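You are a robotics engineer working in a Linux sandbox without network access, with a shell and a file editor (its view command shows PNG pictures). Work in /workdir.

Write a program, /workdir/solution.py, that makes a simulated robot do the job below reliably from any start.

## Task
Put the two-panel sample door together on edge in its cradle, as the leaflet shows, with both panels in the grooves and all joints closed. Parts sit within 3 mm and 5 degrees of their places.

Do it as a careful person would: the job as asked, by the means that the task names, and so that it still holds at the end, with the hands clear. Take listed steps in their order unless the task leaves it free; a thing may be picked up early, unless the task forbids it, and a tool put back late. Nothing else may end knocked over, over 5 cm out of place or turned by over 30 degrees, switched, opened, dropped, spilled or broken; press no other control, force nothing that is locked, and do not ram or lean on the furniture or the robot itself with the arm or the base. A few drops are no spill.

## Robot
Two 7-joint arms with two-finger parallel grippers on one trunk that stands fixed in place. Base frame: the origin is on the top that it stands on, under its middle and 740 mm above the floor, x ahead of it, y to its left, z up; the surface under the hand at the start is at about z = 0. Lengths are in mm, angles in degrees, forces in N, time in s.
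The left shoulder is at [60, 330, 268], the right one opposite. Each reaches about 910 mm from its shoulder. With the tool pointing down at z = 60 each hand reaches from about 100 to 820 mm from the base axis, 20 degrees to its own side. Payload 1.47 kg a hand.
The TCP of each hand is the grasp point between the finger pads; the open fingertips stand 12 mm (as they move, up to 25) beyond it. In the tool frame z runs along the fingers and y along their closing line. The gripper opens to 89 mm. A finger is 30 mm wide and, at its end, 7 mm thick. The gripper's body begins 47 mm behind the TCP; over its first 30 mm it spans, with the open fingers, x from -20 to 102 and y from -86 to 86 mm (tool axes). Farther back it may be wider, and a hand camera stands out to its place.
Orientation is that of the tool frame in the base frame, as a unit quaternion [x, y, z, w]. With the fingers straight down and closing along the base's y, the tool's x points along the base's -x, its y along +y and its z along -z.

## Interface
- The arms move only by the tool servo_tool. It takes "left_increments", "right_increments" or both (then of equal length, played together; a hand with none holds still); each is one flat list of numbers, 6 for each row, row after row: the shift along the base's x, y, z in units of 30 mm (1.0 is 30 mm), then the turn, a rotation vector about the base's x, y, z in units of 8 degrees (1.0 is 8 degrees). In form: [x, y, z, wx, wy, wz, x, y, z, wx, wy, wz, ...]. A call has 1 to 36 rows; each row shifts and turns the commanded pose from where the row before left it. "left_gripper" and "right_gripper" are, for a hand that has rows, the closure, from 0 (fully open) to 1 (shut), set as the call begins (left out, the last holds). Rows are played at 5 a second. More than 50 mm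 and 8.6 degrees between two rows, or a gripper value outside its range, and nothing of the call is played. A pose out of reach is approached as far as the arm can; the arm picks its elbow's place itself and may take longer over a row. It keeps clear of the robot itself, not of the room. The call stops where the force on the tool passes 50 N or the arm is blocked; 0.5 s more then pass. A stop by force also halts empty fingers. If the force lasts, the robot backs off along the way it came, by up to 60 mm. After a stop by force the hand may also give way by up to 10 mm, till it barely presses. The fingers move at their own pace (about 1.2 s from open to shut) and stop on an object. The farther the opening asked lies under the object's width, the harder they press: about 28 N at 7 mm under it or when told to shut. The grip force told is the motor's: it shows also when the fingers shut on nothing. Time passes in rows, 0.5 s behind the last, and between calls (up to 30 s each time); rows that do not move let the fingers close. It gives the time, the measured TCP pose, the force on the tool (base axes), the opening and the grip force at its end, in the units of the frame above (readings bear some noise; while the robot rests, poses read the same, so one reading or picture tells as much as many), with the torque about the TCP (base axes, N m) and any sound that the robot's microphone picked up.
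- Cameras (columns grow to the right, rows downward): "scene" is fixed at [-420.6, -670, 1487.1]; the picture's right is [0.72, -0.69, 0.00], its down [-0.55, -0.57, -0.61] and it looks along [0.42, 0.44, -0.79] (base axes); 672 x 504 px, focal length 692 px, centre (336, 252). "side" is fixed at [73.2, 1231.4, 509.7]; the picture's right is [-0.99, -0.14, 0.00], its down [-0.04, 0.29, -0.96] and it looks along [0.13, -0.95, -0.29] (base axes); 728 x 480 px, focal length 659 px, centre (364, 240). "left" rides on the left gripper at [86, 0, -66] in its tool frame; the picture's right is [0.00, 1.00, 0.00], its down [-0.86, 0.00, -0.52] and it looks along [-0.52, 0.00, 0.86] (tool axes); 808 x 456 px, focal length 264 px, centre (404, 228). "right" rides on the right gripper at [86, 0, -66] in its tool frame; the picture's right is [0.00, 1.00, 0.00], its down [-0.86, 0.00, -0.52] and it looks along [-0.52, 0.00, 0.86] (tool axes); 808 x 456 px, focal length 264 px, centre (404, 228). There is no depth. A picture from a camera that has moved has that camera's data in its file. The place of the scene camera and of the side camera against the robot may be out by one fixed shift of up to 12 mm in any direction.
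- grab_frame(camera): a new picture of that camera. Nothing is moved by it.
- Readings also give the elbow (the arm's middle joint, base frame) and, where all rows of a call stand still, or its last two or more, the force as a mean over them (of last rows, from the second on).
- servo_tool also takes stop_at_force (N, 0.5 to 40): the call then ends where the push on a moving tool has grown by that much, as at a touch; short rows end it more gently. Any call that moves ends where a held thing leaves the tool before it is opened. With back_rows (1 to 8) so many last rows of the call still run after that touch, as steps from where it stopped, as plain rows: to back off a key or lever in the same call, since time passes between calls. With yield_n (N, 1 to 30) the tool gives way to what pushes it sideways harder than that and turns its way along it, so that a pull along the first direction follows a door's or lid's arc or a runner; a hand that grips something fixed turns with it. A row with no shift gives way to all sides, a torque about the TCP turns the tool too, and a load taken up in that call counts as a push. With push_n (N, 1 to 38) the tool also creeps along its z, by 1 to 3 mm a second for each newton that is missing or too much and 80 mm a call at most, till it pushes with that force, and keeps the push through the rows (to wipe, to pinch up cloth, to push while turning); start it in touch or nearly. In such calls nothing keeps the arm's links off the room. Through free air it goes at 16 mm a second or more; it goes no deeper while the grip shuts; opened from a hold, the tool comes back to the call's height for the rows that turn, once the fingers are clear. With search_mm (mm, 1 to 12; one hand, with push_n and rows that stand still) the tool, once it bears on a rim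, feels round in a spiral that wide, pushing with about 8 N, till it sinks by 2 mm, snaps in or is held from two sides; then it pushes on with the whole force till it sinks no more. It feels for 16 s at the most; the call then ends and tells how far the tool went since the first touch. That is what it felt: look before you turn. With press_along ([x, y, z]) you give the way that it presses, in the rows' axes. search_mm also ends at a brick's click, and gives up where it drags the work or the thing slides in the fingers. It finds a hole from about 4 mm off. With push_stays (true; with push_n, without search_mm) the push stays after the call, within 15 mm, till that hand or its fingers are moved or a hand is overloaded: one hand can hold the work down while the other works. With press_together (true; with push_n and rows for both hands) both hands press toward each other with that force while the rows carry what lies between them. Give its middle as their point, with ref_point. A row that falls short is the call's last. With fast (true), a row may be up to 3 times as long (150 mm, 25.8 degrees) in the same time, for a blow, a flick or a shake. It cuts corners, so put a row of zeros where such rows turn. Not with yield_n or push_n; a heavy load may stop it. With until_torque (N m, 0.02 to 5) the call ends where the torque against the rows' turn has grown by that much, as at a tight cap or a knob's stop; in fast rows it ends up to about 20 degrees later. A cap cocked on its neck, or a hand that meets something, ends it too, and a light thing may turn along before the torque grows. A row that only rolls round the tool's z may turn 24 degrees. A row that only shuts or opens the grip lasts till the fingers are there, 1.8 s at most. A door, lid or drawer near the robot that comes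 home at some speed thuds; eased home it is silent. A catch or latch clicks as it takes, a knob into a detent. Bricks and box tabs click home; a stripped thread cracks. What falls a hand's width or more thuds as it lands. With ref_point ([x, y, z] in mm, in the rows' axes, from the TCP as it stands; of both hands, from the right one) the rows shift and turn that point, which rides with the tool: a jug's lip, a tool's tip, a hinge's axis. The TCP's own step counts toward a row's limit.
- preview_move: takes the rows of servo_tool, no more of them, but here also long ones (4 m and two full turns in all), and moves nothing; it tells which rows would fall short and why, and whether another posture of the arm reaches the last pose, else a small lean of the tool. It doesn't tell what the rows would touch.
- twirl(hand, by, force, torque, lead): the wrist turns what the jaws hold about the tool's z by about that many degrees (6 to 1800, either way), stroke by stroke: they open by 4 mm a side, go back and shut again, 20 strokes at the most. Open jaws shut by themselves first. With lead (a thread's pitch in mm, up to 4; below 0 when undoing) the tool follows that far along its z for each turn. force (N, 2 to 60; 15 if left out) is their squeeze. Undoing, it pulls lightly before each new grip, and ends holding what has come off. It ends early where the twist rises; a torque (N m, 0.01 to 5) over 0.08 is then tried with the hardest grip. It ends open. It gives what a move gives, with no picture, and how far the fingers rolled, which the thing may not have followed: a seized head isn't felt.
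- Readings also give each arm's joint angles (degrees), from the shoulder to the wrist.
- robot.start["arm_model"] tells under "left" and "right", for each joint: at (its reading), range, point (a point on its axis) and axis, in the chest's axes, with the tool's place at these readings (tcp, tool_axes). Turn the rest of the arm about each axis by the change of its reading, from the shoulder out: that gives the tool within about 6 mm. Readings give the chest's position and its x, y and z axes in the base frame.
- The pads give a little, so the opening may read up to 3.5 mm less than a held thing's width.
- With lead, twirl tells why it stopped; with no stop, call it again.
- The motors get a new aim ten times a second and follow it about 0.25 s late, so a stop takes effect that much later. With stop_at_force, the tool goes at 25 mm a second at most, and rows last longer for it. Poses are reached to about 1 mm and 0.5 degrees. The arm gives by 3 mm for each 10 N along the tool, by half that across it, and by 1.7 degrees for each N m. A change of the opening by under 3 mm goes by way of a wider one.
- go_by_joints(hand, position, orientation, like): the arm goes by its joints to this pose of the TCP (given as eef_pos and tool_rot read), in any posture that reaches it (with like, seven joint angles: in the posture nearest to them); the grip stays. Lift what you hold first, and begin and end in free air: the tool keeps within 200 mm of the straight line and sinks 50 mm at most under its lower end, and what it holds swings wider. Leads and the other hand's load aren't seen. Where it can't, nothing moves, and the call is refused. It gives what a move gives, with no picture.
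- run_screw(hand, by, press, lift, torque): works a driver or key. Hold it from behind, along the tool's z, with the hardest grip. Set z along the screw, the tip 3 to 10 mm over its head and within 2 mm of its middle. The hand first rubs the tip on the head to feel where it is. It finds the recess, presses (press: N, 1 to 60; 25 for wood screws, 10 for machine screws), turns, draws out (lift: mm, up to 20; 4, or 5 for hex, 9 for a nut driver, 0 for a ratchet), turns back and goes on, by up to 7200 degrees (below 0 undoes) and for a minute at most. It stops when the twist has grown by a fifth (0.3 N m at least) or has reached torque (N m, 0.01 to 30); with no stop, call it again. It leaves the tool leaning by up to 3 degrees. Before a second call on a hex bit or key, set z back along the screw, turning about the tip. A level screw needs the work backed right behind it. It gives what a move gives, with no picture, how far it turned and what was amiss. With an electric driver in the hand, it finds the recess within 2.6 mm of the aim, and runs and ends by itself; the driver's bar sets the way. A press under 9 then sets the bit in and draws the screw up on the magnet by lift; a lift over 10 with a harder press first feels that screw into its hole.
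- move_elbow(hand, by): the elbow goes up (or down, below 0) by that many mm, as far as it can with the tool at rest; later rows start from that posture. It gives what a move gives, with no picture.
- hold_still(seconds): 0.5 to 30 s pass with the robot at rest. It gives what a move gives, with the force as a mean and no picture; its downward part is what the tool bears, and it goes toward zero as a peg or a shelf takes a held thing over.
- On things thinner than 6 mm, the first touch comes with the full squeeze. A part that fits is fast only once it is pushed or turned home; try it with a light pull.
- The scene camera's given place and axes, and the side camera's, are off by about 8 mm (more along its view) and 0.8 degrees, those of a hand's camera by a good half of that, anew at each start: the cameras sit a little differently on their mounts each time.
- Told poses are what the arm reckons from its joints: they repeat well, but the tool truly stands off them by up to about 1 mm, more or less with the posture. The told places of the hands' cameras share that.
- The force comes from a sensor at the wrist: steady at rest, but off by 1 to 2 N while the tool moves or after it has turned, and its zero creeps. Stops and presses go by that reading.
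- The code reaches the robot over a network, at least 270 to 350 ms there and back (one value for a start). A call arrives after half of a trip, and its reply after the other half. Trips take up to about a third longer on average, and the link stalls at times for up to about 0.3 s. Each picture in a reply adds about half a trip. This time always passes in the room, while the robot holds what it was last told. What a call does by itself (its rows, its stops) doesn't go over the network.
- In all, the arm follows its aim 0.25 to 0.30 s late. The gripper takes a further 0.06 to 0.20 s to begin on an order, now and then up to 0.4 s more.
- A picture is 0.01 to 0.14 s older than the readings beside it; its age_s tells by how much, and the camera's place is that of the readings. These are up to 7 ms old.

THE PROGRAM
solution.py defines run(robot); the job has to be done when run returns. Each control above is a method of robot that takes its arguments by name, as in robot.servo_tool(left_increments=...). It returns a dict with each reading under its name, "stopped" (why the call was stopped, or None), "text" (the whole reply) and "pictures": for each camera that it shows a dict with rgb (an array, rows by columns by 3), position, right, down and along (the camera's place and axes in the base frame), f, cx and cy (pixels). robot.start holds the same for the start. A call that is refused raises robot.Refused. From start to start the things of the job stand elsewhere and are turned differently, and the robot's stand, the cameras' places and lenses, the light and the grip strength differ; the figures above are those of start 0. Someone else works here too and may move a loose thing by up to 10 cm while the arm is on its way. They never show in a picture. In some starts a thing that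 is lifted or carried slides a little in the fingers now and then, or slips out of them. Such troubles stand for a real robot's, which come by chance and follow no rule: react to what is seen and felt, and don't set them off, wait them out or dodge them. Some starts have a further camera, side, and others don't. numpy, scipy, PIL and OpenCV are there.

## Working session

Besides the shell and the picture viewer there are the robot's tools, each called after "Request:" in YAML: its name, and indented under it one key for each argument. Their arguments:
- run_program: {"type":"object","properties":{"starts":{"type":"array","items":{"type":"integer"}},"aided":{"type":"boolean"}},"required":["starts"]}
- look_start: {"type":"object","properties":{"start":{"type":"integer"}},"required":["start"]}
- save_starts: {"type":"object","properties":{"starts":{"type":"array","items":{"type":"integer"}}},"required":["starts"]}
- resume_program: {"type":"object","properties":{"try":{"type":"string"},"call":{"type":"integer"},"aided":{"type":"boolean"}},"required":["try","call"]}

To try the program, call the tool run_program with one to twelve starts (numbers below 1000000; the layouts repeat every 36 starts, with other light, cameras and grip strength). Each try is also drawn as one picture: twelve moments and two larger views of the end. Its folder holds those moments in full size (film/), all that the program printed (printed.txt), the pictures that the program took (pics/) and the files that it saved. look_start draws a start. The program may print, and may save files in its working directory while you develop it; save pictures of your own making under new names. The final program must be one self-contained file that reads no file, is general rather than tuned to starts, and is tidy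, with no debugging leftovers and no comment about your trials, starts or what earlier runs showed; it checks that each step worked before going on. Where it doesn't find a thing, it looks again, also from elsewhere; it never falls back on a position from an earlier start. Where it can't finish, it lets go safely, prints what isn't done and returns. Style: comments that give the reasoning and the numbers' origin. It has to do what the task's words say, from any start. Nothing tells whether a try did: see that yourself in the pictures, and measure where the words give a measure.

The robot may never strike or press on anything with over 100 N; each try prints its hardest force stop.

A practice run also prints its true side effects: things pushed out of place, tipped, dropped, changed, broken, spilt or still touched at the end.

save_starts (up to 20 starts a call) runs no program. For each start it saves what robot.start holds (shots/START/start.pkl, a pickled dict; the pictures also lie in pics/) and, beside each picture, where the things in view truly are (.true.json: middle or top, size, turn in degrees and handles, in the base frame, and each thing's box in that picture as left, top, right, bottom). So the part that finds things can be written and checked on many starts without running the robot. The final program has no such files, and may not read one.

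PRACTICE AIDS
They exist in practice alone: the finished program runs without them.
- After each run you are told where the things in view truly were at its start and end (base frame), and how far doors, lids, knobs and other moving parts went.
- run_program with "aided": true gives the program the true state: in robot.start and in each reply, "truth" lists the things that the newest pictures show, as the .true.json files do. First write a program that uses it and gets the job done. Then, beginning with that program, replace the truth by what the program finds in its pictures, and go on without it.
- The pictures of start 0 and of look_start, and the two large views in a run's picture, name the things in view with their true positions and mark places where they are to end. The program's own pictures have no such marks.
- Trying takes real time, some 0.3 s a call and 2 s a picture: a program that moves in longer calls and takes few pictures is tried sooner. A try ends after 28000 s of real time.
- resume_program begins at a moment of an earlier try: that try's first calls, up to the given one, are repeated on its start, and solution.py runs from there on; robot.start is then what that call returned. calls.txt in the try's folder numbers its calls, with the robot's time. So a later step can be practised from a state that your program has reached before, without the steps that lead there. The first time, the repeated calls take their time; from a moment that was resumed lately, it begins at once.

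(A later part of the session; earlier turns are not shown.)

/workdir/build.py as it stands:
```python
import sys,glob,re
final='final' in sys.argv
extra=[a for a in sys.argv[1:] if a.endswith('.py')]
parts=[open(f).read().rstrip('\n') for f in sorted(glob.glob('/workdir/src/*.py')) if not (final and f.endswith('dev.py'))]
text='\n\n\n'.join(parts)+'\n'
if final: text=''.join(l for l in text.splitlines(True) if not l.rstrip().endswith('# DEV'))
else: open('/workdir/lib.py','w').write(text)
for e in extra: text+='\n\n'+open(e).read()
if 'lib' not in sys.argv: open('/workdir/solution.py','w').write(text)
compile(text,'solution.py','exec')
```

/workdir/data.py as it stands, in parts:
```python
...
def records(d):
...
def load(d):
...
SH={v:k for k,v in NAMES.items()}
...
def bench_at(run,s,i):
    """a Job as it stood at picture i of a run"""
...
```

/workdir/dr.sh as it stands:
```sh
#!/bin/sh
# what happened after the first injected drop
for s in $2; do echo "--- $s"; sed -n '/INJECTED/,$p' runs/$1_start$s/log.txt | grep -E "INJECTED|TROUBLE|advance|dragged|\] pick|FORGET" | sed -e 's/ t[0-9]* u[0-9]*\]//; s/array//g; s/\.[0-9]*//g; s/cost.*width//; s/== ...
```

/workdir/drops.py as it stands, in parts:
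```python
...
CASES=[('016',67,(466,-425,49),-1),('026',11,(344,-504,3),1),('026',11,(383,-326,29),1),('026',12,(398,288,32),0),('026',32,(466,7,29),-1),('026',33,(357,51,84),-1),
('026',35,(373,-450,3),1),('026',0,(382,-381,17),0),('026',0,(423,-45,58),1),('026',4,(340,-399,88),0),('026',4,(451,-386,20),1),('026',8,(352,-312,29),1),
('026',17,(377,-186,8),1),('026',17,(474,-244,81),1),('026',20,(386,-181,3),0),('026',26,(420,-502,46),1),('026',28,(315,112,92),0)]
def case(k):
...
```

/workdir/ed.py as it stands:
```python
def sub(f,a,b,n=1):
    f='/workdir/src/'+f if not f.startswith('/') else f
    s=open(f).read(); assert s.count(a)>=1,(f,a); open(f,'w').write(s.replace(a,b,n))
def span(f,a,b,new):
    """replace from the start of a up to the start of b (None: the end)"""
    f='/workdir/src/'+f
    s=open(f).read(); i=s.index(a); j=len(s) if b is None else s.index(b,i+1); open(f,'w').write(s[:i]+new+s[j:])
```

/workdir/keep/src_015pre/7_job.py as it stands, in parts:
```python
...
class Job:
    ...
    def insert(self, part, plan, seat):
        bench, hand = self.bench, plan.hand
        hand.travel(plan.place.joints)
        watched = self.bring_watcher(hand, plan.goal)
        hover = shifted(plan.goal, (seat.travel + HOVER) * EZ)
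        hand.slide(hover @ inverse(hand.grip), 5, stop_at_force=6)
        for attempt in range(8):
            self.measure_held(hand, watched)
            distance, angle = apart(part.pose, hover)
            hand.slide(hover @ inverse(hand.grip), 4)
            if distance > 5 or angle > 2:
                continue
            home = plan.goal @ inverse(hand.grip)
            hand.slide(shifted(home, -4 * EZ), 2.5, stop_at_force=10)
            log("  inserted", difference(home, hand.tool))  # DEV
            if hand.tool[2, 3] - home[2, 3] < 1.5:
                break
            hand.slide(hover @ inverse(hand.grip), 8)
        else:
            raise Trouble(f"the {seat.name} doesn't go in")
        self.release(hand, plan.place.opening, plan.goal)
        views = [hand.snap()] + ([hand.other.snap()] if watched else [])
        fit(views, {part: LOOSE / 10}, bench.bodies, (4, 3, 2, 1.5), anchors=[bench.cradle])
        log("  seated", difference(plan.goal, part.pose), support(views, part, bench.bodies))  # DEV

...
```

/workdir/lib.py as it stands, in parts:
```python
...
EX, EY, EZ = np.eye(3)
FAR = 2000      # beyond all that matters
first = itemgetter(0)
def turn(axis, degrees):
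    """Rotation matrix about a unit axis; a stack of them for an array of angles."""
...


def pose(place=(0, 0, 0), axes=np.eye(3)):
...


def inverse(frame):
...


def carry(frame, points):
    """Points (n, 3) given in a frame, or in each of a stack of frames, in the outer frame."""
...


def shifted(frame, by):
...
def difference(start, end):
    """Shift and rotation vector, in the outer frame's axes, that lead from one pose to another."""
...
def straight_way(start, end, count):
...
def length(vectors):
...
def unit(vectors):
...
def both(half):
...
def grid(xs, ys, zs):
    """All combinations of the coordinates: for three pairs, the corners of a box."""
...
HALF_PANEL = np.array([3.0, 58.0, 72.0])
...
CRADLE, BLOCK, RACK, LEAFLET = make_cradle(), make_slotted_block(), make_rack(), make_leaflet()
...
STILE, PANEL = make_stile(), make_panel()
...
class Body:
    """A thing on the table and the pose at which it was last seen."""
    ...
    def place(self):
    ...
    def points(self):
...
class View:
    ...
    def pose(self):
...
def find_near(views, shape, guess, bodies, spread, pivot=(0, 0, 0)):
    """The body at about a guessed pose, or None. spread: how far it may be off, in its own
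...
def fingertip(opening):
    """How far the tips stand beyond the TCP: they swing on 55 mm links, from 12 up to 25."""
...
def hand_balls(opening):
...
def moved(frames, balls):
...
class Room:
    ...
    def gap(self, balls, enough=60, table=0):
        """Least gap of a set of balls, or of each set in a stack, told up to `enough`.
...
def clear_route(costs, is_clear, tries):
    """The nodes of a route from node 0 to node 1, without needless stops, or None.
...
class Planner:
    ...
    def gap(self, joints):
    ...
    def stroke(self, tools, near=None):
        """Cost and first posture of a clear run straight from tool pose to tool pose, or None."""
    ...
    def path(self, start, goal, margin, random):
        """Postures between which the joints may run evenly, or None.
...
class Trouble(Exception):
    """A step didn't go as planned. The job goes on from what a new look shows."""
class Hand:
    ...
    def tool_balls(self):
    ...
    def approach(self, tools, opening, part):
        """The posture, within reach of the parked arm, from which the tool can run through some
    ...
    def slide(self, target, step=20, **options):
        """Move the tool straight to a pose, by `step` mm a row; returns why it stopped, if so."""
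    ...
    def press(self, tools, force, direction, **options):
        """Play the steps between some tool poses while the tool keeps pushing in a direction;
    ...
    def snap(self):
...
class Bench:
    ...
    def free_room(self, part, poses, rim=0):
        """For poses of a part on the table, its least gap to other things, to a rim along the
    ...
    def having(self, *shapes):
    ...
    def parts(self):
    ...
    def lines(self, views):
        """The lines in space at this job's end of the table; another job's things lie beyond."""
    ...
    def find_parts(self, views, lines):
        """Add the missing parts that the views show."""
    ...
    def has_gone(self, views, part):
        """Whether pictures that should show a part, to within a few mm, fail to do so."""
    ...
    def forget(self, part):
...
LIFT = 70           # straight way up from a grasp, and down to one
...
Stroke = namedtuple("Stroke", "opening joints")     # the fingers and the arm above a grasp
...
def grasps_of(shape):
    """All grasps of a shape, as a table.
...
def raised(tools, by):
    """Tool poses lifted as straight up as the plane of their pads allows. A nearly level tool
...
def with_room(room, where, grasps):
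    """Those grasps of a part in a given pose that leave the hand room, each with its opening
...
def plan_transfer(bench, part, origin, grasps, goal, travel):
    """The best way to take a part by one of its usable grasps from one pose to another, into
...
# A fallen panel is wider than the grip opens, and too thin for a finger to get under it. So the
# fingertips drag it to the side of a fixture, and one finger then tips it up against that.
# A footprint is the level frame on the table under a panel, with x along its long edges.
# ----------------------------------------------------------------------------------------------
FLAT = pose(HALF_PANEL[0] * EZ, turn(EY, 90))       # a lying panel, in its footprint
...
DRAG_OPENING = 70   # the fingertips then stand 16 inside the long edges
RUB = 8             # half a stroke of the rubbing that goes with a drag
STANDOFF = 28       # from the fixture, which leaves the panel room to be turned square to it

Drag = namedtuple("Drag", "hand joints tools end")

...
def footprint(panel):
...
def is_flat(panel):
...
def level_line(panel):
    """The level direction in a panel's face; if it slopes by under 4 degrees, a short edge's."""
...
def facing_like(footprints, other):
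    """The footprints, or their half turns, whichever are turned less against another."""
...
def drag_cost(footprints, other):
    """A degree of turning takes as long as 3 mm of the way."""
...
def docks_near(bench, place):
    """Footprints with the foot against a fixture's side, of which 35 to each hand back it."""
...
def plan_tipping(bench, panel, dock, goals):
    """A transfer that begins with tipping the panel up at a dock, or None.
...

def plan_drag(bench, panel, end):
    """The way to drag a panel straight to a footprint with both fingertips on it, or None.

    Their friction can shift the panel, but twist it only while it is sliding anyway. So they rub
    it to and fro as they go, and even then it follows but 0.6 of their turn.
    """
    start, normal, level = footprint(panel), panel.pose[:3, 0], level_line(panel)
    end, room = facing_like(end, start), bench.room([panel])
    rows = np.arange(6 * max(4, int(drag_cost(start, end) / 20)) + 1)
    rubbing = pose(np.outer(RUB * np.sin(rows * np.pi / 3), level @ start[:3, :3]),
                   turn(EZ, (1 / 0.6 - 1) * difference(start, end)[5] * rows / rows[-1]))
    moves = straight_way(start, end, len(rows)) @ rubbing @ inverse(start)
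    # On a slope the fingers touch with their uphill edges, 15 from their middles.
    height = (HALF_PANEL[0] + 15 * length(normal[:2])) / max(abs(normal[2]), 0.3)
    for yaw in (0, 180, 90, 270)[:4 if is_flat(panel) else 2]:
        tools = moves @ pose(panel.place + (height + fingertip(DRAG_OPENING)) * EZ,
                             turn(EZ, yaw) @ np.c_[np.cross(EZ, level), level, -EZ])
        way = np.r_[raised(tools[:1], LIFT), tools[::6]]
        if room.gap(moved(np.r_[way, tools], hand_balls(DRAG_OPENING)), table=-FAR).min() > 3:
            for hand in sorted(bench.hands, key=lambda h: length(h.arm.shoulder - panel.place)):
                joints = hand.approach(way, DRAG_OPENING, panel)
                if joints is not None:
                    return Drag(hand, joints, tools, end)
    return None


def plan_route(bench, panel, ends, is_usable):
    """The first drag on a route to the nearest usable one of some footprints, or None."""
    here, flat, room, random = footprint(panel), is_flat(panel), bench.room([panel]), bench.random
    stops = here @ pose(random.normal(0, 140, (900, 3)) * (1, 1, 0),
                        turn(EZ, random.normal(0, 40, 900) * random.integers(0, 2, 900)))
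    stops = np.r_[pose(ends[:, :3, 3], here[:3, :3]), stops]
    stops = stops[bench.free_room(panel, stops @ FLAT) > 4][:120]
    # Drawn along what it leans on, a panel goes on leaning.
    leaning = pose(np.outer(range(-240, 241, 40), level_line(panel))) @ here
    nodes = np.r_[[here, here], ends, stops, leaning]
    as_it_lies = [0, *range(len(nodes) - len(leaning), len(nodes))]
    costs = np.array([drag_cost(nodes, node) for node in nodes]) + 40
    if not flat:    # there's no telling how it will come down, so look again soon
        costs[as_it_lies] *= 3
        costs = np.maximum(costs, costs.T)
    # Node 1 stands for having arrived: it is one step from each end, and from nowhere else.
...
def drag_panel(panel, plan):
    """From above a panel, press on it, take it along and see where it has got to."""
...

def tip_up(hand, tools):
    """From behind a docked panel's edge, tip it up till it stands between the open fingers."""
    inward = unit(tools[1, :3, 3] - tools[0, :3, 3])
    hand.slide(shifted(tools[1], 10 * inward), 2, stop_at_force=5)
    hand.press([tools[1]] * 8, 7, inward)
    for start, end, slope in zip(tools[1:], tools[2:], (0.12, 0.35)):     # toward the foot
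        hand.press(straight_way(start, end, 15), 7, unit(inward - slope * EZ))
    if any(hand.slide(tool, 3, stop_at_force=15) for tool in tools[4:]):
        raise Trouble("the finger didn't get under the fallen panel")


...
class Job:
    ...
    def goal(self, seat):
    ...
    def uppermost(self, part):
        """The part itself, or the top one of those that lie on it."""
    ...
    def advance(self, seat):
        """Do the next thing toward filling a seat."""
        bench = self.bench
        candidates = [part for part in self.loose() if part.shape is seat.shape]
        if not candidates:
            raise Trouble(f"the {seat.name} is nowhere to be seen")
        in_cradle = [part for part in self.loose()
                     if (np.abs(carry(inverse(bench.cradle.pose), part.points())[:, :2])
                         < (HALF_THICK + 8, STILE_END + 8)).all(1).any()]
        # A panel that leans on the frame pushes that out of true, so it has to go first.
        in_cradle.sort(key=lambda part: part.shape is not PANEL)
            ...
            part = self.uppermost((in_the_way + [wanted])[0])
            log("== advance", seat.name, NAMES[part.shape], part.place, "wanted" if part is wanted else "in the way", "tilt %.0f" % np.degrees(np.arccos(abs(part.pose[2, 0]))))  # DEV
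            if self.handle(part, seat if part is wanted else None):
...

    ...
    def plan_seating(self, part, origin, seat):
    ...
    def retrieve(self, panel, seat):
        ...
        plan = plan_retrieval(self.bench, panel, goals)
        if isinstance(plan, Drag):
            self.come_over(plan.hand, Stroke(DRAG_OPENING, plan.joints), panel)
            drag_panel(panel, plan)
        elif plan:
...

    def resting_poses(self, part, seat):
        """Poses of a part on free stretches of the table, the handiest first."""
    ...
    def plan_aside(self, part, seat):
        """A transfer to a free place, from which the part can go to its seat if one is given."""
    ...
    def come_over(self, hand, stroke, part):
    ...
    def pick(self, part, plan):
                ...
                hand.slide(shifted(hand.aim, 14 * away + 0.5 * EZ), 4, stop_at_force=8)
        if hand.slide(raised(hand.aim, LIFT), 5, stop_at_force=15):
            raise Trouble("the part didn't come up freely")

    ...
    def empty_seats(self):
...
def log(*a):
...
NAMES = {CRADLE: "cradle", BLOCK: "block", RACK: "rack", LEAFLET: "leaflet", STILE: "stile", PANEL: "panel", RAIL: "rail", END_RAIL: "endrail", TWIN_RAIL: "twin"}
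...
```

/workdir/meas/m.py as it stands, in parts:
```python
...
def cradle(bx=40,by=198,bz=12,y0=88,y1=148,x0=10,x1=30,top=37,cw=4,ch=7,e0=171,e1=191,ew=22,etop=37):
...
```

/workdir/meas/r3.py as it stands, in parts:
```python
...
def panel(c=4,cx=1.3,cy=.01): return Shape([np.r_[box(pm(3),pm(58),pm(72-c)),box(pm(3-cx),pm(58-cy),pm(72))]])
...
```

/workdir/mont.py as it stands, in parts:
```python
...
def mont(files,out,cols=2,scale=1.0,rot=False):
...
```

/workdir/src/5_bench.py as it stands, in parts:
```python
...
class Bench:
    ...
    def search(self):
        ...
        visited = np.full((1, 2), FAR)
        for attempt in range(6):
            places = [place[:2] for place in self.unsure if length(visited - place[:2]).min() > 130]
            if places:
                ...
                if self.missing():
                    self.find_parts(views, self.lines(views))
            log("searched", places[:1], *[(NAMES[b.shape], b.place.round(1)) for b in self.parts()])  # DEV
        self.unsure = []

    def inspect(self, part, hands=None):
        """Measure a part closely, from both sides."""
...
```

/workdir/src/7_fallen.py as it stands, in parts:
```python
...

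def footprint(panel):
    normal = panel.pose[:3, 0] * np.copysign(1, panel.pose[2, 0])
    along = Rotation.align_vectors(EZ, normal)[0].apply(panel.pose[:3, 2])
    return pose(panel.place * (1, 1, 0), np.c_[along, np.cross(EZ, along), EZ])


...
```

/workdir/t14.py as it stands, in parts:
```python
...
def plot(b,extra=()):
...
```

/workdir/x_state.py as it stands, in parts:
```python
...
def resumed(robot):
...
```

```bash
cd /workdir; cat > e.py <<'E'
from ed import *
f='7_fallen.py'
sub(f,'''# fingertips drag it to the side of a fixture, and one finger then tips it up against that.
''','''# fingertips drag it to the side of a fixture, and one finger then tips it up against that. One
# that leans on something is pushed along till it stands out far enough for a grasp.
''')
sub(f,'''Drag = namedtuple("Drag", "hand joints tools end")''','''Shift = namedtuple("Shift", "hand stroke tools end")    # end: the panel's pose afterwards''')
span(f,'def plan_drag(','def plan_route(','''def plan_shift(bench, panel, ways, opening, end):
    """The first of some runs of tool poses that a hand can come down to and go along, or None."""
    room = bench.room([panel])
    for tools in ways:
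        way = np.r_[raised(tools[:1], LIFT), tools[::6]]
        if room.gap(moved(np.r_[way, tools], hand_balls(opening)), table=-5).min() > 3:
            for hand in sorted(bench.hands, key=lambda h: length(h.arm.shoulder - panel.place)):
                joints = hand.approach(way, opening, panel)
                if joints is not None:
                    return Shift(hand, Stroke(opening, joints), tools, end)
    return None


def pointing_down(tip, closing, opening):
    """Tool poses with the fingertips about a point, the most upright first."""
    leans = turn(closing, sorted(range(-40, 41, 10), key=abs))[:, None]
    axes = leans @ turn(EZ, (0, 180)) @ np.c_[np.cross(EZ, closing), closing, -EZ]
    return pose(tip, axes).reshape(-1, 4, 4) @ pose(-fingertip(opening) * EZ)


def gaps_along(room, poses):
    """The gaps that a panel leaves in some poses, to all but the table."""
    return room.gap(moved(poses, np.pad(PANEL.probes[::5], ((0, 0), (0, 1)))), table=-FAR)


def plan_push(bench, panel, by):
    """The way to push a leaning panel along its level line, with the shut fingers low down
    behind its edge, or None. Unlike a drag, this puts no load on what it leans on."""
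    ahead, normal, room = unit(by), panel.pose[:3, 0], bench.room()
    uphill = unit(EZ - normal[2] * normal)
    # The fingers' backs, 12 from their middle, start 12 behind the edge and reach 12 below it.
    behind = panel.place - (np.ptp(panel.points() @ ahead) / 2 + 24) * ahead - 12 * EZ
    tips = np.maximum(behind + np.outer((-25, -45, 0, 20), uphill), (-FAR, -FAR, 3))
    ways = [straight_way(tool, shifted(tool, by + 12 * ahead), 25)
            for tip in tips for tool in pointing_down(tip, ahead, 0)
            if room.gap(moved(straight_way(tool, raised(tool, LIFT), 5), hand_balls(0))).min() > 2]
    return plan_shift(bench, panel, ways, 0, shifted(panel.pose, by))


def plan_drag(bench, panel, end):
    """The way to drag a panel straight to a footprint with both fingertips on it, or None.

    Their friction can shift the panel, but twist it only while it is sliding anyway. So they rub
    it to and fro as they go, and even then it follows but 0.6 of their turn.
    """
    start, level = footprint(panel), level_line(panel)
    end, normal = facing_like(end, start), panel.pose[:3, 0] * np.sign(panel.pose[2, 0])
    if normal[2] < 0.85:        # on a steeper slope they would push away what it leans on
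        return None
    rows = np.arange(6 * max(4, int(drag_cost(start, end) / 20)) + 1)
    rubbing = pose(np.outer(RUB * np.sin(rows * np.pi / 3), level @ start[:3, :3]),
                   turn(EZ, (1 / 0.6 - 1) * difference(start, end)[5] * rows / rows[-1]))
    moves = straight_way(start, end, len(rows)) @ rubbing @ inverse(start)
    # Aslant, the fingers touch with their edges, which lie 15 from their middles.
    ways = [moves @ shifted(tool, (HALF_PANEL[0] + 15 * abs(tool[:3, 0] @ normal)) * normal)
            for closing in [level, np.cross(EZ, level)][:1 + is_flat(panel)]
            for tool in pointing_down(panel.place, closing, DRAG_OPENING)]
    ways.sort(key=lambda tools: tools[0, :3, 2] @ normal)
    return plan_shift(bench, panel, ways, DRAG_OPENING, end @ FLAT)


''')
span(f,'    # Drawn along what it leans on','def tip_up(','''    # Pushed along what it leans on, a panel goes on leaning.
    leaning = pose(np.outer([] if flat else PUSHES[4::3], level_line(panel))) @ here
    nodes = np.r_[[here, here], ends, stops, leaning]
    as_it_lies = [0, *range(len(nodes) - len(leaning), len(nodes))]
    costs = np.array([drag_cost(nodes, node) for node in nodes]) + 40
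    if not flat:    # there's no telling how it will come down, so look again soon
        costs[as_it_lies] *= 3
        costs = np.maximum(costs, costs.T)
    # Node 1 stands for having arrived: it is one step from each end, and from nowhere else.
    costs[1] = costs[:, 1] = np.inf
    costs[1, 2:2 + len(ends)] = 1

    @cache
    def first_step(j):
        push = j in as_it_lies and plan_push(bench, panel, (nodes[j] - here)[:3, 3])
        return push or plan_drag(bench, panel, nodes[j])

    def is_clear(i, j):
        if j == 1:
            return np.isfinite(costs[j, i]) and is_usable(i - 2)
        lying = inverse(here) @ panel.pose if i in as_it_lies else FLAT
        gaps = gaps_along(room, straight_way(nodes[i], facing_like(nodes[j], nodes[i]), 15) @ lying)
        needed = min(gaps[0], 7 * flat) - 3 if i in as_it_lies else 4
        return gaps.min() > needed and (i > 0 or first_step(j))

    route = clear_route(costs, is_clear, 1500)
    return route and first_step(route[1])


def plan_overhang(bench, panel, goals):
    """The shortest push after which a grasp takes a leaning panel to one of some goals, or None."""
    room, (low, high) = bench.room([panel]), bench.extent
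    for by in np.outer(PUSHES, level_line(panel)):
        end = shifted(panel.pose, by)
        gaps = gaps_along(room, straight_way(panel.pose, end, 15))
        if gaps.min() > min(gaps[0], 0) - 3 - length(by) / 20 and low[1] < end[1, 3] < high[1]:
            grasps = with_room(room, end, grasps_of(PANEL))[0]
            if any(plan_transfer(bench, panel, end, grasps, *goal) for goal in goals):
                if push := plan_push(bench, panel, by):
                    return push
    return None


def plan_retrieval(bench, panel, goals):
    """The next step in getting a fallen panel to a goal: a Shift, a Transfer or None."""
    if not is_flat(panel) and (push := plan_overhang(bench, panel, goals)):
        return push
    here, docks = footprint(panel), docks_near(bench, panel.place)
    docks = docks[bench.free_room(panel, docks @ pose(STANDOFF * EX) @ FLAT) > RUB]
    tipping = cache(lambda i: plan_tipping(bench, panel, docks[i], goals))
    for i in np.argsort(drag_cost(docks, here))[:2 * is_flat(panel)]:
        off = np.abs(difference(pose(), inverse(docks[i]) @ facing_like(here, docks[i])))[[0, 1, 5]]
        if (off < (2.5, 7, 1.5)).all() and tipping(i):
            return tipping(i)
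        if (off < (STANDOFF + 8, 15, 7)).all() and tipping(i):
            # Rubbed along the fixture, with the fingers going on by a little, it comes flush.
            if drag := plan_drag(bench, panel, docks[i] @ pose(-6 * EX)):
                return drag
    return plan_route(bench, panel, docks @ pose(STANDOFF * EX), tipping)


def shift_panel(panel, plan):
    """From above the start of a push or a drag, carry it out and see where the panel has got to."""
    hand, bench = plan.hand, plan.hand.bench
    if plan.stroke.opening == DRAG_OPENING:
        if not hand.slide(shifted(plan.tools[0], -12 * EZ), 4, stop_at_force=3):
            raise Trouble("the fingers don't meet the fallen panel")
        hand.press(plan.tools[[0] * 5], 4, -EZ)
        caught = hand.press(plan.tools, 4, -EZ, stop_at_force=15)
    else:
        caught = any(hand.slide(tool, 4, stop_at_force=5) for tool in plan.tools[[0, -1]])
        hand.slide(shifted(hand.aim, 10 * unit((plan.tools[0] - plan.tools[-1])[:3, 3])), 4)
    hand.slide(raised(hand.aim, LIFT), 12)
    bench.bodies.remove(panel)
    seen = find_near([hand.snap()], PANEL, plan.end, bench.bodies, (0.1, 8, 8, 15, 0.1, 0.1))
    log("  dragged", plan.stroke.opening, difference(panel.pose, plan.end)[:3], "off", seen and difference(plan.end, seen.pose))  # DEV
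    if seen and is_flat(seen):
        bench.bodies.append(seen)
    else:
        bench.unsure += [plan.end[:3, 3], panel.place]
    if caught:
        raise Trouble("the fallen panel is caught on something")


''')
sub(f,'"""The first drag on a route','"""The first shift on a route')
sub(f,'''STANDOFF = 28 ''','''PUSHES = np.outer(range(15, 330, 15), both(1)).ravel()      # enough to get past the leaflet
STANDOFF = 28 ''')
f='8_job.py'
sub(f,'''        if isinstance(plan, Drag):
            self.come_over(plan.hand, Stroke(DRAG_OPENING, plan.joints), panel)
            drag_panel(panel, plan)''','''        if isinstance(plan, Shift):
            self.come_over(plan.hand, plan.stroke, panel)
            shift_panel(panel, plan)''')
sub(f,'np.arccos(abs(part.pose[2, 0]))','np.arccos(min(1, abs(part.pose[2, 0])))')
sub(f,'''        if hand.slide(raised(hand.aim, LIFT), 5, stop_at_force=15):
''','''        # Out by the way it came, unless the part would then brush past something.
        ways = np.array([straight_way(hand.aim, end, 8)[2:]
                         for end in (raised(hand.aim, LIFT), shifted(hand.aim, LIFT * EZ))])
        gaps = self.bench.room().gap(moved(ways, hand.tool_balls()), 0, -FAR).min(1)
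        if hand.slide(ways[gaps.argmax(), -1], 5, stop_at_force=15):
''')
E
python3 e.py && python3 build.py lib
cat >> drops.py <<'E'
E
cat > t13.py <<'E'
"""planning for the recorded drops: drags are taken to work"""
from drops import *
import lib
from multiprocessing import Pool
MORE=[('032',0,None,(470,-250,45)),('032',11,96,(469,-284,58)),('032',32,125,(503,203,62)),('032',33,127,(420,200,23)),('032',12,-3,(393,648,23))]
def state(k):
    if k>=len(CASES):
        run,s,i,c=MORE[k-len(CASES)]
        job,V=bench_at(run,s,i or 100)
        return job,min(job.bench.having(PANEL),key=lambda p:length(p.place-c))
    job,V,more,c=case(k); b=job.bench; f=f'meas/dropb{k}.pkl'
    if not os.path.exists(f):
        for p in b.parts():
            if b.has_gone(V,p): b.forget(p)
        b.find_parts(V,b.lines(V)); pickle.dump([(NAMES[x.shape],x.pose) for x in b.bodies],open(f,'wb'))
    b.bodies=[Body(SH[n],p) for n,p in pickle.load(open(f,'rb'))]; b.cradle=b.bodies[0]
    return job,min(b.having(PANEL),key=lambda p:length(p.place-c))
def one(k):
    lib.log=lambda *a:None
    job,p=state(k); b=job.bench; seat=[s for s in job.empty_seats() if s.shape is PANEL][0]; t=time.time()
    o=f'{k} {p.place.round()} tilt{np.degrees(np.arccos(min(1,abs(p.pose[2,0])))):.0f} up{job.uppermost(p) is p:d}:'
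    for _ in range(6):
        if (q:=job.plan_seating(p,p.pose,seat)): o+=f' seat {q.grasp.cost:.1f}'; break
        if (q:=job.plan_aside(p,seat)): o+=f' rack {q.grasp.cost:.1f}'; break
        pl=plan_retrieval(b,p,[(job.goal(seat),seat.travel)]+[(x,20) for x in job.resting_poses(p,seat)])
        if not pl: o+=' NONE'; break
        if isinstance(pl,Shift):
            o+=f' {pl.hand.name[0]}{"D" if pl.stroke.opening else "P"}{np.degrees(np.arccos(min(1,-pl.tools[0,2,2]))):.0f}{(pl.end-p.pose)[:2,3].round()}'
            p.pose=pl.end
            if pl.stroke.opening and b.free_room(p,p.pose[None])[0]<-5:
                p.pose=max((pl.end@pose(s*6*EZ) for s in (1,-1)),key=lambda q:b.free_room(p,q[None])[0])
            if not pl.stroke.opening and gaps_along(b.room([p]),p.pose[None])[0]>4: p.pose=footprint(p)@FLAT; o+='(down)'
        else: o+=f' TIP{pl.hand.name[0]}{p.place.round()}'; break
    return o+f' {time.time()-t:.0f}s'
if __name__=='__main__':
    with Pool(2) as p:
        for r in p.imap(one,[int(a) for a in sys.argv[1:]] or range(len(CASES)+len(MORE))): print(' '.join(r.split()),flush=True)
E
timeout 570 python3 t13.py 0 8 15 17 18 19 20 21 5
```

```text
0 [ 465. -425. 49.] tilt55 up1: NONE 101s
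8 [423. -46. 59.] tilt90 up1: seat 0.7 2s
15 [ 418. -501. 48.] tilt53 up1: rP40[-9. 59.] NONE 51s
17 [ 479. -148. 47.] tilt39 up1: rP0[10. 59.] rP0[10. 59.] rP0[10. 59.] lP0[10. 59.] lP0[10. 59.](down) lD0[-64. 0.] 19s
18 [ 470. -283. 59.] tilt53 up1: rP40[10. 59.] NONE 41s
19 [505. 203. 62.] tilt56 up1: NONE 15s
20 [420. 200. 23.] tilt21 up1: lD10[ 7. 105.] lD0[35. 30.] lD0[0. 0.] lD0[-34. -0.] TIPl[434. 335. 3.] 5s
21 [393. 647. 23.] tilt20 up1: rack 1.9 1s
5 [358. 51. 87.] tilt60 up1: lP0[-0. 15.] rack 1.6 3s
```

```bash
cd /workdir; cat > t19.py <<'E'
from t14 import *
def one(k):
    lib.log=lambda *a:None
    job,p=state(k); b=job.bench; seat=[s for s in job.empty_seats() if s.shape is PANEL][0]
    goals=[(job.goal(seat),seat.travel)]+[(x,20) for x in job.resting_poses(p,seat)]
    room=b.room([p]); L=b.having(LEAFLET)[0]; o=[f'== {k} level {(level_line(p)@L.pose[:3,:3]).round(2)} ext {b.extent[:,1]} leaf {L.place.round()} cr {b.cradle.place.round()}']
    for d in sorted(PUSHES):
        by=d*level_line(p); end=shifted(p.pose,by); ys=carry(inverse(L.pose)@end,PANEL.corners)[:,1]; over=np.abs(ys).max()-210
        if not 15<over<75: continue
        gaps=gaps_along(room,straight_way(p.pose,end,15)); g=with_room(room,end,grasps_of(PANEL))[0]
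        o.append(f'{d} over{over:.0f} gap {gaps[0]:.0f} {gaps.min():.0f} {gaps[-1]:.0f} n{len(g)} tr{[int(bool(plan_transfer(b,p,end,g,*x))) for x in goals]} push{int(bool(plan_push(b,p,by)))}')
    return '\n'.join(o),plot(b)
with Pool(2) as P: R=P.map(one,[int(a) for a in sys.argv[1:]])
for r in R: print(r[0])
mont([r[1] for r in R],'v/a.png',3,1.2)
E
timeout 570 python3 t19.py 0 15 17 18 19
```

```text
== 0 level [0.01 1.   0.  ] ext [-699.85  470.15] leaf [ 456. -482.    0.] cr [ 325. -130.   -0.]
-255 over62 gap -1 -22 -22 n0 tr[0, 0, 0] push0
-240 over47 gap -1 -15 -15 n0 tr[0, 0, 0] push0
-225 over32 gap -1 -2 -2 n0 tr[0, 0, 0] push0
-210 over17 gap -1 -1 0 n0 tr[0, 0, 0] push0
105 over23 gap -1 -1 -1 n27 tr[1, 1, 1] push0
120 over38 gap -1 -1 -1 n82 tr[1, 1, 1] push0
135 over53 gap -1 -1 -1 n151 tr[1, 1, 1] push0
150 over68 gap -1 -1 -1 n195 tr[1, 1, 1] push0
== 15 level [-0.  1. -0.] ext [-649.6  520.4] leaf [ 394. -411.    0.] cr [275. -80.  -0.]
-105 over60 gap 3 -9 -9 n0 tr[0, 0] push0
-90 over45 gap 3 2 2 n0 tr[0, 0] push0
-75 over30 gap 3 2 2 n0 tr[0, 0] push0
-60 over15 gap 3 2 2 n0 tr[0, 0] push0
255 over24 gap 3 -3 4 n29 tr[1, 1] push0
270 over39 gap 3 -3 4 n91 tr[1, 1] push0
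285 over54 gap 3 -3 4 n147 tr[1, 1] push0
300 over69 gap 3 -3 4 n193 tr[1, 1] push0
== 17 level [-0.  1. -0.] ext [-500.54  659.46] leaf [ 484. -167.    0.] cr [325.  69.   0.]
-240 over71 gap 0 -6 -1 n0 tr[0, 0, 0] push1
-225 over56 gap 0 -6 -3 n0 tr[0, 0, 0] push1
-210 over41 gap 0 -6 -3 n0 tr[0, 0, 0] push1
-195 over26 gap 0 -6 -3 n0 tr[0, 0, 0] push1
150 over16 gap 0 0 0 n16 tr[0, 0, 0] push1
165 over31 gap 0 0 0 n27 tr[0, 0, 0] push1
180 over46 gap 0 0 0 n38 tr[0, 0, 0] push1
195 over61 gap 0 0 0 n41 tr[0, 0, 0] push1
== 18 level [0. 1. 0.] ext [-600.15  569.85] leaf [ 445. -321.    0.] cr [324. -30.  -0.]
-255 over62 gap 0 -3 1 n0 tr[0, 0, 0] push0
-240 over47 gap 0 -3 1 n0 tr[0, 0, 0] push0
-225 over32 gap 0 -3 1 n0 tr[0, 0, 0] push0
-210 over17 gap 0 -3 1 n0 tr[0, 0, 0] push0
135 over25 gap 0 0 0 n37 tr[0, 0, 0] push0
150 over40 gap 0 0 0 n74 tr[0, 0, 0] push0
165 over55 gap 0 0 0 n114 tr[0, 0, 0] push0
180 over70 gap 0 0 0 n133 tr[0, 0, 0] push0
== 19 level [-0.  1.  0.] ext [-200.19  959.81] leaf [481. 181.   0.] cr [325. 370.  -0.]
-240 over68 gap -1 -1 -1 n0 tr[0, 0, 0] push0
-225 over53 gap -1 -1 -1 n4 tr[0, 0, 0] push0
-210 over38 gap -1 -1 -1 n4 tr[0, 0, 0] push0
-195 over23 gap -1 -1 -1 n0 tr[0, 0, 0] push0
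150 over18 gap -1 -1 -0 n18 tr[0, 0, 0] push0
165 over33 gap -1 -1 -0 n106 tr[0, 1, 1] push0
180 over48 gap -1 -1 -0 n170 tr[0, 1, 1] push0
195 over63 gap -1 -1 -0 n235 tr[1, 1, 1] push0
```

View /workdir/v/a.png

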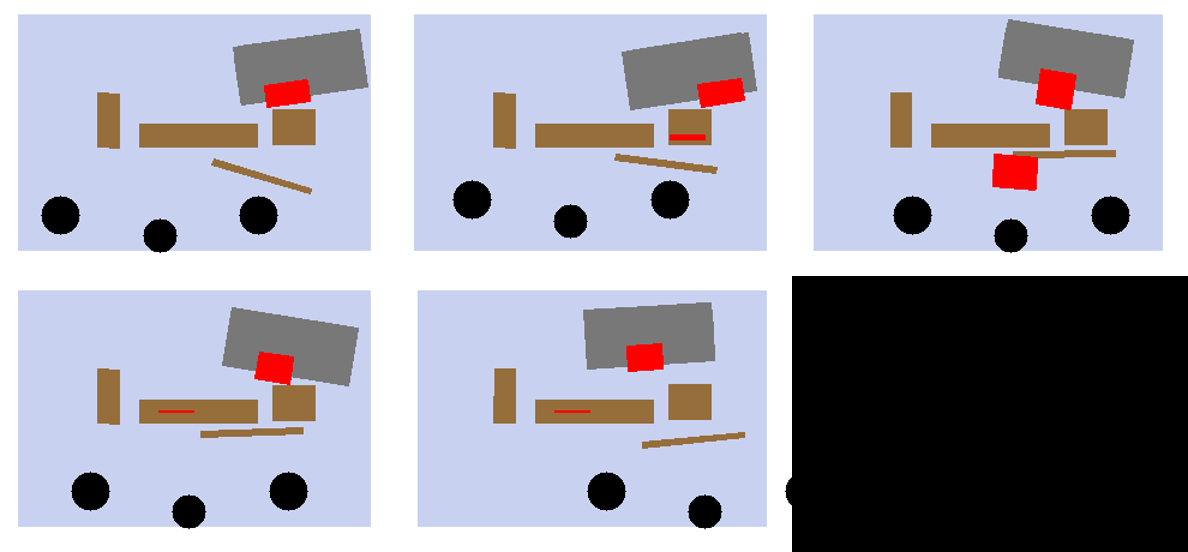

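```bash
cd /workdir; cat > e.py <<'E'
from ed import *
f='7_fallen.py'
span(f,'def pointing_down(','def gaps_along(','''def upper_normal(panel):
    return panel.pose[:3, 0] * np.copysign(1, panel.pose[2, 0])


def touching(point, normal, closing, opening):
    """Tool poses, the most upright first, whose fingertips touch a plane about a point of it.
    Aslant, they do so with their edges, which lie 15 from their middles."""
    leans = turn(closing, sorted(range(-40, 41, 10), key=abs))[:, None]
    axes = leans @ turn(EZ, (0, 180)) @ np.c_[np.cross(EZ, closing), closing, -EZ]
    tips = point + 15 * np.abs(normal @ axes)[..., :1] * normal
    return pose(tips, axes).reshape(-1, 4, 4) @ pose(-fingertip(opening) * EZ)


''')
span(f,'    ahead, normal, room = unit(by)','    return plan_shift(bench, panel, ways, 0','''    ahead, normal, room = unit(by), upper_normal(panel), bench.room()
    uphill = unit(EZ - normal[2] * normal)
    # The fingers' backs, 12 from their middle, start 12 behind the edge.
    behind = panel.place - (np.ptp(panel.points() @ ahead) / 2 + 24) * ahead
    ways = [straight_way(tool, shifted(tool, by + 12 * ahead), 25)
            for depth in (15, 4) for up in (-30, -45, 0)
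            for tool in touching(behind + up * uphill - depth * normal, normal, ahead, 0)
            if room.gap(moved(straight_way(tool, raised(tool, LIFT), 5), hand_balls(0))).min() > 2]
''')
span(f,'    # Aslant, the fingers touch with their edges, which lie 15 from their middles.\n    ways','    ways.sort','''    spot = panel.place + HALF_PANEL[0] * normal
    ways = [moves @ tool for closing in [level, np.cross(EZ, level)][:1 + is_flat(panel)]
            for tool in touching(spot, normal, closing, DRAG_OPENING)]
''')
sub(f,'panel.pose[:3, 0] * np.sign(panel.pose[2, 0])\n    if normal','upper_normal(panel)\n    if normal')
sub(f,'''    normal = panel.pose[:3, 0] * np.copysign(1, panel.pose[2, 0])
    along = Rotation.align_vectors(EZ, normal)[0]''','''    along = Rotation.align_vectors(EZ, upper_normal(panel))[0]''')
sub(f,'''def upper_normal(panel):
    return panel.pose[:3, 0] * np.copysign(1, panel.pose[2, 0])


''','')
sub(f,'def footprint(','''def upper_normal(panel):
    return panel.pose[:3, 0] * np.copysign(1, panel.pose[2, 0])


def footprint(''')
E
python3 e.py && python3 build.py lib; timeout 570 python3 t13.py 0 15 17 18 19 20 5
```

```text
0 [ 465. -425. 49.] tilt55 up1: rP0[-14. 104.] seat 1.6 6s
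15 [ 418. -501. 48.] tilt53 up1: rP10[-38. 237.] rack 1.7 7s
17 [ 479. -148. 47.] tilt39 up1: rP0[10. 59.] rP0[10. 59.] rP0[10. 59.] lP0[10. 59.] lP0[10. 59.](down) lD0[-64. 0.] 19s
18 [ 470. -283. 59.] tilt53 up1: rP0[10. 59.] rP0[10. 59.] rP10[10. 59.] rP0[ 46. 281.](down) lD0[-82. -46.] lD0[-34. -0.] 24s
19 [505. 203. 62.] tilt56 up1: lP0[-10. 165.] rack 1.2 3s
20 [420. 200. 23.] tilt21 up1: lD10[ 7. 105.] lD0[35. 30.] lD0[0. 0.] lD0[-34. -0.] TIPl[434. 335. 3.] 5s
5 [358. 51. 87.] tilt60 up1: lP0[-0. 15.] rack 1.6 3s
```

```bash
cd /workdir; cat > e.py <<'E'
from ed import *
f='5_bench.py'
sub(f,'for attempt in range(6):\n            places','for attempt in range(8):\n            places')
sub(f,'''                    self.find_parts(views, self.lines(views))
            log("searched"''','''                    self.find_parts(views, self.lines(views))
            # Against the leaflet's grey, a fallen panel shows only from close by.
            for leaflet in self.having(LEAFLET) if len(self.having(PANEL)) < 2 else []:
                self.unsure += list(carry(leaflet.pose, grid([-20], both(110), [0])))
            log("searched"''')
E
python3 e.py && python3 build.py lib; cat mkresume.py; cat x.py; ./dr.sh 032 "0 12" | head -40
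```

```text
"""python3 mkresume.py RUN START PIC -> x_state.py with resumed(robot) -> Job"""
from data import *
import base64
run,s,i=sys.argv[1],sys.argv[2],int(sys.argv[3])
job,V=bench_at(run,s,i); b=job.bench
st={k:v for k,v in b.robot.start.items() if k!='truth'}
data=dict(start=st,cams={h.name:(h.camera.error,h.camera.table_warmth) for h in b.hands},
  bodies=[(NAMES[x.shape],x.pose) for x in b.bodies],extent=b.extent,fences=b.fences)
def plain(x):
    if isinstance(x,dict): return {k:plain(v) for k,v in x.items()}
    if isinstance(x,(list,tuple)): return [plain(v) for v in x]
    if isinstance(x,(np.ndarray,np.generic)): return x.tolist()
    return x
open('x_state.py','w').write('STATE = '+repr(plain(data))+'''
def resumed(robot):
    now = robot.start
    spy = Spy.__new__(Spy)
    spy.robot, spy.start, spy.Refused, spy.count = robot, STATE["start"], robot.Refused, 0
    record("start", spy.start, spy.start["pictures"])
    job = Job(spy); bench = job.bench; bench.state = now
    shapes = {v: k for k, v in NAMES.items()}
    for hand in bench.hands:
        hand.aim = hand.tool
        hand.camera.error, hand.camera.table_warmth = map(np.array, STATE["cams"][hand.name])
    bench.bodies = [Body(shapes[n], np.array(p)) for n, p in STATE["bodies"]]
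    for b in bench.having(END_RAIL, TWIN_RAIL):
        b.grooves = np.array([2.0 if b.shape is TWIN_RAIL else -2, 2])
    bench.cradle, bench.extent, bench.surveyed = bench.bodies[0], np.array(STATE["extent"]), True
    bench.fences = [tuple(map(np.array, f)) for f in STATE["fences"]]
    log("surveyed", [h.camera.error for h in bench.hands])
    return job
''')
for n,p in data['bodies']:
    if n=='panel': print(p.round(2))
def run(robot):
    job = resumed(robot); bench = job.bench
    for _ in range(6):
        try:
            bench.search()
            low = [p for p in bench.having(PANEL) if p.place[2] < 60]
            if not low: break
            bench.inspect(low[0])
            if not job.retrieve(low[0], None): break
        except Trouble as t:
            log("TROUBLE", t); job.recover()
--- 0
c328 p83 INJECTED 0 [427 -96 231]
c331 p83 FORGET panel [427 -97 231]
c346 p88  left panel panel [320 -250 78] wanted tilt 88
c354 p90 pick left  6 to [325 143 121] 30 30
c370 p92 INJECTED 0 [305 -168 261]
c373 p92 FORGET panel [305 -168 261]
c390 p97  left panel panel [479 -148 47] wanted tilt 39
c409 p101 dragged [-16 270 0 0 0 8] off None
c504 p130  left panel panel [203 -12 26] wanted tilt 26
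c522 p134 dragged [-21 19 0 0 0 0] off [11 0 0 0 0 1]
c604 p158  left panel panel [194 7 3] wanted tilt 0
c628 p162 dragged [0 0 0 0 0 0] off [-1 0 0 0 0 1]
c722 p191 FORGET stile [262 -175 22]
c722 p191  left panel panel [192 8 2] wanted tilt 0
c747 p195 dragged [-6 60 0 0 0 0] off [-4 -1 0 0 0 -1]
c827 p219  left panel panel [183 65 3] wanted tilt 0
c854 p223 dragged [3 0 0 0 0 -86] off [1 5 0 0 0 2]
c934 p247  left panel panel [189 70 3] wanted tilt 0
c954 p251 dragged [31 0 0 0 0 -2] off [-6 0 0 0 0 0]
c1035 p275  left panel panel [215 69 3] wanted tilt 0
c1045 p277 pick right  6 to [325 143 121] 89 30
c1170 p311 ! the right panel is nowhere to be seen
c1250 p335 ! the right panel is nowhere to be seen
c1330 p359 ! the right panel is nowhere to be seen
c1411 p383 ! the right panel is nowhere to be seen
c1491 p407 ! the right panel is nowhere to be seen
c1571 p431 ! the right panel is nowhere to be seen
--- 12
c316 p75 INJECTED 0 [342 527 316]
c319 p75 FORGET panel [342 527 316]
c334 p80  left panel panel [392 650 23] wanted tilt 20
c341 p82 pick left  6 to [388 151 78] 14 30
c351 p84 ! the part didn't come up freely
c354 p84 FORGET panel [332 662 41]
c370 p89  left panel panel [393 648 23] wanted tilt 20
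c377 p91 pick left  6 to [388 151 78] 14 30
c388 p93 ! the part didn't come up freely
c391 p93 FORGET panel [332 657 41]
c408 p98  left panel panel [392 648 23] wanted tilt 20
```

```bash
cd /workdir; cat > x.py <<'E'
def run(robot):
    job = resumed(robot)
    job.run()
    print([seat.name for seat in job.empty_seats()])
E
python3 mkresume.py 032 32 123 >/dev/null; python3 build.py x_state.py x.py; sed -n '515,520p' runs/032_start32/calls.txt | cut -c1-150
```

```text
515 1097.8 s grab_frame
516 1099.4 s hold_still
517 1099.8 s grab_frame
518 1104.1 s go_by_joints
519 1107.5 s go_by_joints
520 1109.0 s go_by_joints
```

Request:
resume_program:
  try: "032_start32"
  call: 517
  aided: true

```text
start 32: the program ran to its end; ended at 1296 s after 52 calls; force stops 0; side effects: none; picture: runs/033_start32/film.png
truly, at the start (base frame, mm): grooved door stile middle [112.0, 574.0, 23.0], turned 67.0 degrees; grooved door stile middle [217.0, 134.0, 23.0], turned -84.0 degrees; door end rail middle [413.0, 369.0, 10.0], turned -176.0 degrees; twin-grooved door rail middle [549.0, 498.0, 10.0], turned -45.0 degrees; door end rail middle [419.0, 560.0, 10.0], turned -122.0 degrees; small primed panel middle [320.0, 50.0, 78.0], turned -90.0 degrees; small primed panel middle [390.0, 50.0, 78.0], turned -90.0 degrees; leaflet middle [578.0, 187.0, 133.0], turned -87.0 degrees
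truly, at the end (base frame, mm): grooved door stile middle [325.0, 370.0, 35.0], turned -90.0 degrees; grooved door stile middle [230.0, 41.0, 23.0], turned 96.0 degrees; door end rail middle [325.0, 222.0, 122.0], turned 90.0 degrees; twin-grooved door rail middle [325.0, 370.0, 122.0], turned -90.0 degrees; door end rail middle [325.0, 518.0, 122.0], turned -90.0 degrees; small primed panel middle [469.0, 66.0, 33.0], turned -173.0 degrees; small primed panel middle [512.0, 192.0, 63.0], turned -86.0 degrees
Giving up: a part lies where no grasp gets it.
['right panel', 'top stile']
```

```bash
cd /workdir; grep -v " leg " runs/033_start32/log.txt | cut -c1-200 | head -40
```

```text
[c0 p-1 t0 u1] surveyed [array([-0.51, 1.91, -1.68, -0.08, -0.41, -0.1 ]), array([-0.84, 0.81, -1.53, 0.01, -0.31, -0.12])]
[c0 p-1 t0 u1] grooves (array([325., 222., 122.]), array([-2, 2])) (array([324., 517., 122.]), array([-2, 2])) (array([325., 370., 121.]), array([2., 2.]))
[c0 p-1 t0 u1] == advance right panel panel [503.19 203.28 62.71] wanted tilt 58
[c6 p0 t1115 u2] doubt panel [503.19 203.28 62.71] 1 79 225 [ 1.15 0.13 2.74 -0.07 -0.04 -0. ]
[c13 p1 t1128 u2] doubt panel [503.19 203.28 62.71] 1 79 225 [ 1.03 -0.73 0.04 -0. 0.15 -0.02]
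[c13 p1 t1128 u3] recheck panel 2 [503.19 203.28 62.71] (array([ 9.12, -10.61, 2.2 , 0.13, -2. , 0.08]), np.float64(0.72))
[c13 p1 t1128 u20] TROUBLE a part lies where no grasp gets it
[c13 p1 t1128 u20] grooves (array([325., 222., 122.]), array([-2, 2])) (array([324., 517., 122.]), array([-2, 2])) (array([325., 370., 121.]), array([2., 2.]))
[c13 p1 t1128 u20] == advance right panel panel [512.3 192.67 64.91] wanted tilt 60
[c19 p3 t1157 u21] recheck panel 2 [512.3 192.67 64.91] (array([-0.08, -0.81, 0.05, 0.11, 0.1 , 0.27]), np.float64(0.83))
[c19 p3 t1157 u37] TROUBLE a part lies where no grasp gets it
[c19 p3 t1157 u37] grooves (array([325., 222., 122.]), array([-2, 2])) (array([324., 517., 122.]), array([-2, 2])) (array([325., 370., 121.]), array([2., 2.]))
[c19 p3 t1157 u37] == advance right panel panel [512.23 191.86 64.97] wanted tilt 60
[c26 p5 t1185 u38] recheck panel 2 [512.23 191.86 64.97] (array([ 0.13, 0.24, -0.22, -0.47, -0.13, -0.08]), np.float64(0.83))
[c26 p5 t1185 u55] TROUBLE a part lies where no grasp gets it
[c26 p5 t1185 u55] grooves (array([325., 222., 122.]), array([-2, 2])) (array([324., 517., 122.]), array([-2, 2])) (array([325., 370., 121.]), array([2., 2.]))
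[c26 p5 t1185 u55] == advance right panel panel [512.36 192.1 64.74] wanted tilt 60
[c34 p7 t1215 u57] recheck panel 2 [512.36 192.1 64.74] (array([-0. , 0.45, 1.19, 0.41, 0.16, -0.02]), np.float64(0.81))
[c34 p7 t1215 u73] TROUBLE a part lies where no grasp gets it
[c34 p7 t1215 u73] grooves (array([325., 222., 122.]), array([-2, 2])) (array([324., 517., 122.]), array([-2, 2])) (array([325., 370., 121.]), array([2., 2.]))
[c34 p7 t1215 u73] == advance right panel panel [512.36 192.55 65.94] wanted tilt 60
[c42 p9 t1244 u75] recheck panel 2 [512.36 192.55 65.94] (array([-0.1 , -0.12, -0.85, -0.12, -0.06, -0.16]), np.float64(0.79))
[c42 p9 t1244 u91] TROUBLE a part lies where no grasp gets it
[c42 p9 t1244 u91] grooves (array([325., 222., 122.]), array([-2, 2])) (array([324., 517., 122.]), array([-2, 2])) (array([325., 370., 121.]), array([2., 2.]))
[c42 p9 t1244 u91] == advance right panel panel [512.25 192.43 65.09] wanted tilt 60
[c50 p11 t1274 u93] recheck panel 2 [512.25 192.43 65.09] (array([ 0.07, -0.77, -0.18, 0.18, 0.05, 0.23]), np.float64(0.8))
[c50 p11 t1274 u109] TROUBLE a part lies where no grasp gets it
```

```bash
cd /workdir; cat > e.py <<'E'
from ed import *
f='7_fallen.py'
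sub(f,'def plan_shift(bench, panel, ways, opening, end):','def plan_shift(bench, panel, ways, opening, end, margin):')
sub(f,'table=-5).min() > 3:','table=-5).min() > margin:')
sub(f,'for depth in (15, 4) for','for depth in (15, 6, 2) for')
sub(f,'hand_balls(0))).min() > 2]','hand_balls(0))).min() > 0]')
sub(f,'shifted(panel.pose, by))\n','shifted(panel.pose, by), 0)\n')
sub(f,'DRAG_OPENING, end @ FLAT)','DRAG_OPENING, end @ FLAT, 3)')
E
python3 e.py; python3 build.py lib; cat > t20.py <<'E'
from data import *
import lib
job,V=bench_at('032',32,123); b=job.bench
R=[r for r in records('runs/033_start32') if r[0]=='view']
b.bodies=[Body(SH[n],p) for n,p in R[-1][5]]; b.cradle=b.bodies[0]
p=min(b.having(PANEL),key=lambda p:length(p.place-(512,192,63))); L=b.having(LEAFLET)[0]
lean=L.pose@LEAFLET.boxes[-1][0]
print(carry(inverse(lean)@p.pose,grid([0],both(58),both(72))))
for d in (-180,-165,165,180):
    by=d*level_line(p); print(d,by,bool(plan_push(b,p,by)))
E
python3 t20.py
```

```text
[[ -2.78  67.61 140.84]
 [ -3.25  67.41  -3.15]
 [ -2.27 -48.39 141.  ]
 [ -2.74 -48.59  -3.  ]]
-180 [  11.54 -179.63   -0.  ] True
-165 [  10.58 -164.66   -0.  ] True
165 [-10.58 164.66   0.  ] True
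180 [-11.54 179.63   0.  ] True
```

```bash
cd /workdir; python3 build.py x_state.py x.py
```

```text
(no output)
```

Request:
resume_program:
  try: "032_start32"
  call: 517
  aided: true

```text
start 32: the program ran to its end; ended at 6033 s after 2132 calls; force stops 0; side effects: none; picture: runs/034_start32/film.png
truly, at the start (base frame, mm): grooved door stile middle [112.0, 574.0, 23.0], turned 67.0 degrees; grooved door stile middle [217.0, 134.0, 23.0], turned -84.0 degrees; door end rail middle [413.0, 369.0, 10.0], turned -176.0 degrees; twin-grooved door rail middle [549.0, 498.0, 10.0], turned -45.0 degrees; door end rail middle [419.0, 560.0, 10.0], turned -122.0 degrees; small primed panel middle [320.0, 50.0, 78.0], turned -90.0 degrees; small primed panel middle [390.0, 50.0, 78.0], turned -90.0 degrees; leaflet middle [578.0, 187.0, 133.0], turned -87.0 degrees
truly, at the end (base frame, mm): grooved door stile middle [325.0, 370.0, 35.0], turned -90.0 degrees; grooved door stile middle [230.0, 42.0, 23.0], turned 94.0 degrees; door end rail middle [325.0, 222.0, 122.0], turned 90.0 degrees; twin-grooved door rail middle [325.0, 370.0, 122.0], turned -90.0 degrees; door end rail middle [325.0, 518.0, 122.0], turned -90.0 degrees; small primed panel middle [427.0, 396.0, 3.0], turned 176.0 degrees; small primed panel middle [516.0, 196.0, 62.0], turned -88.0 degrees
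Giving up: a part is no longer where it was.
['left panel', 'right panel', 'top stile']
```

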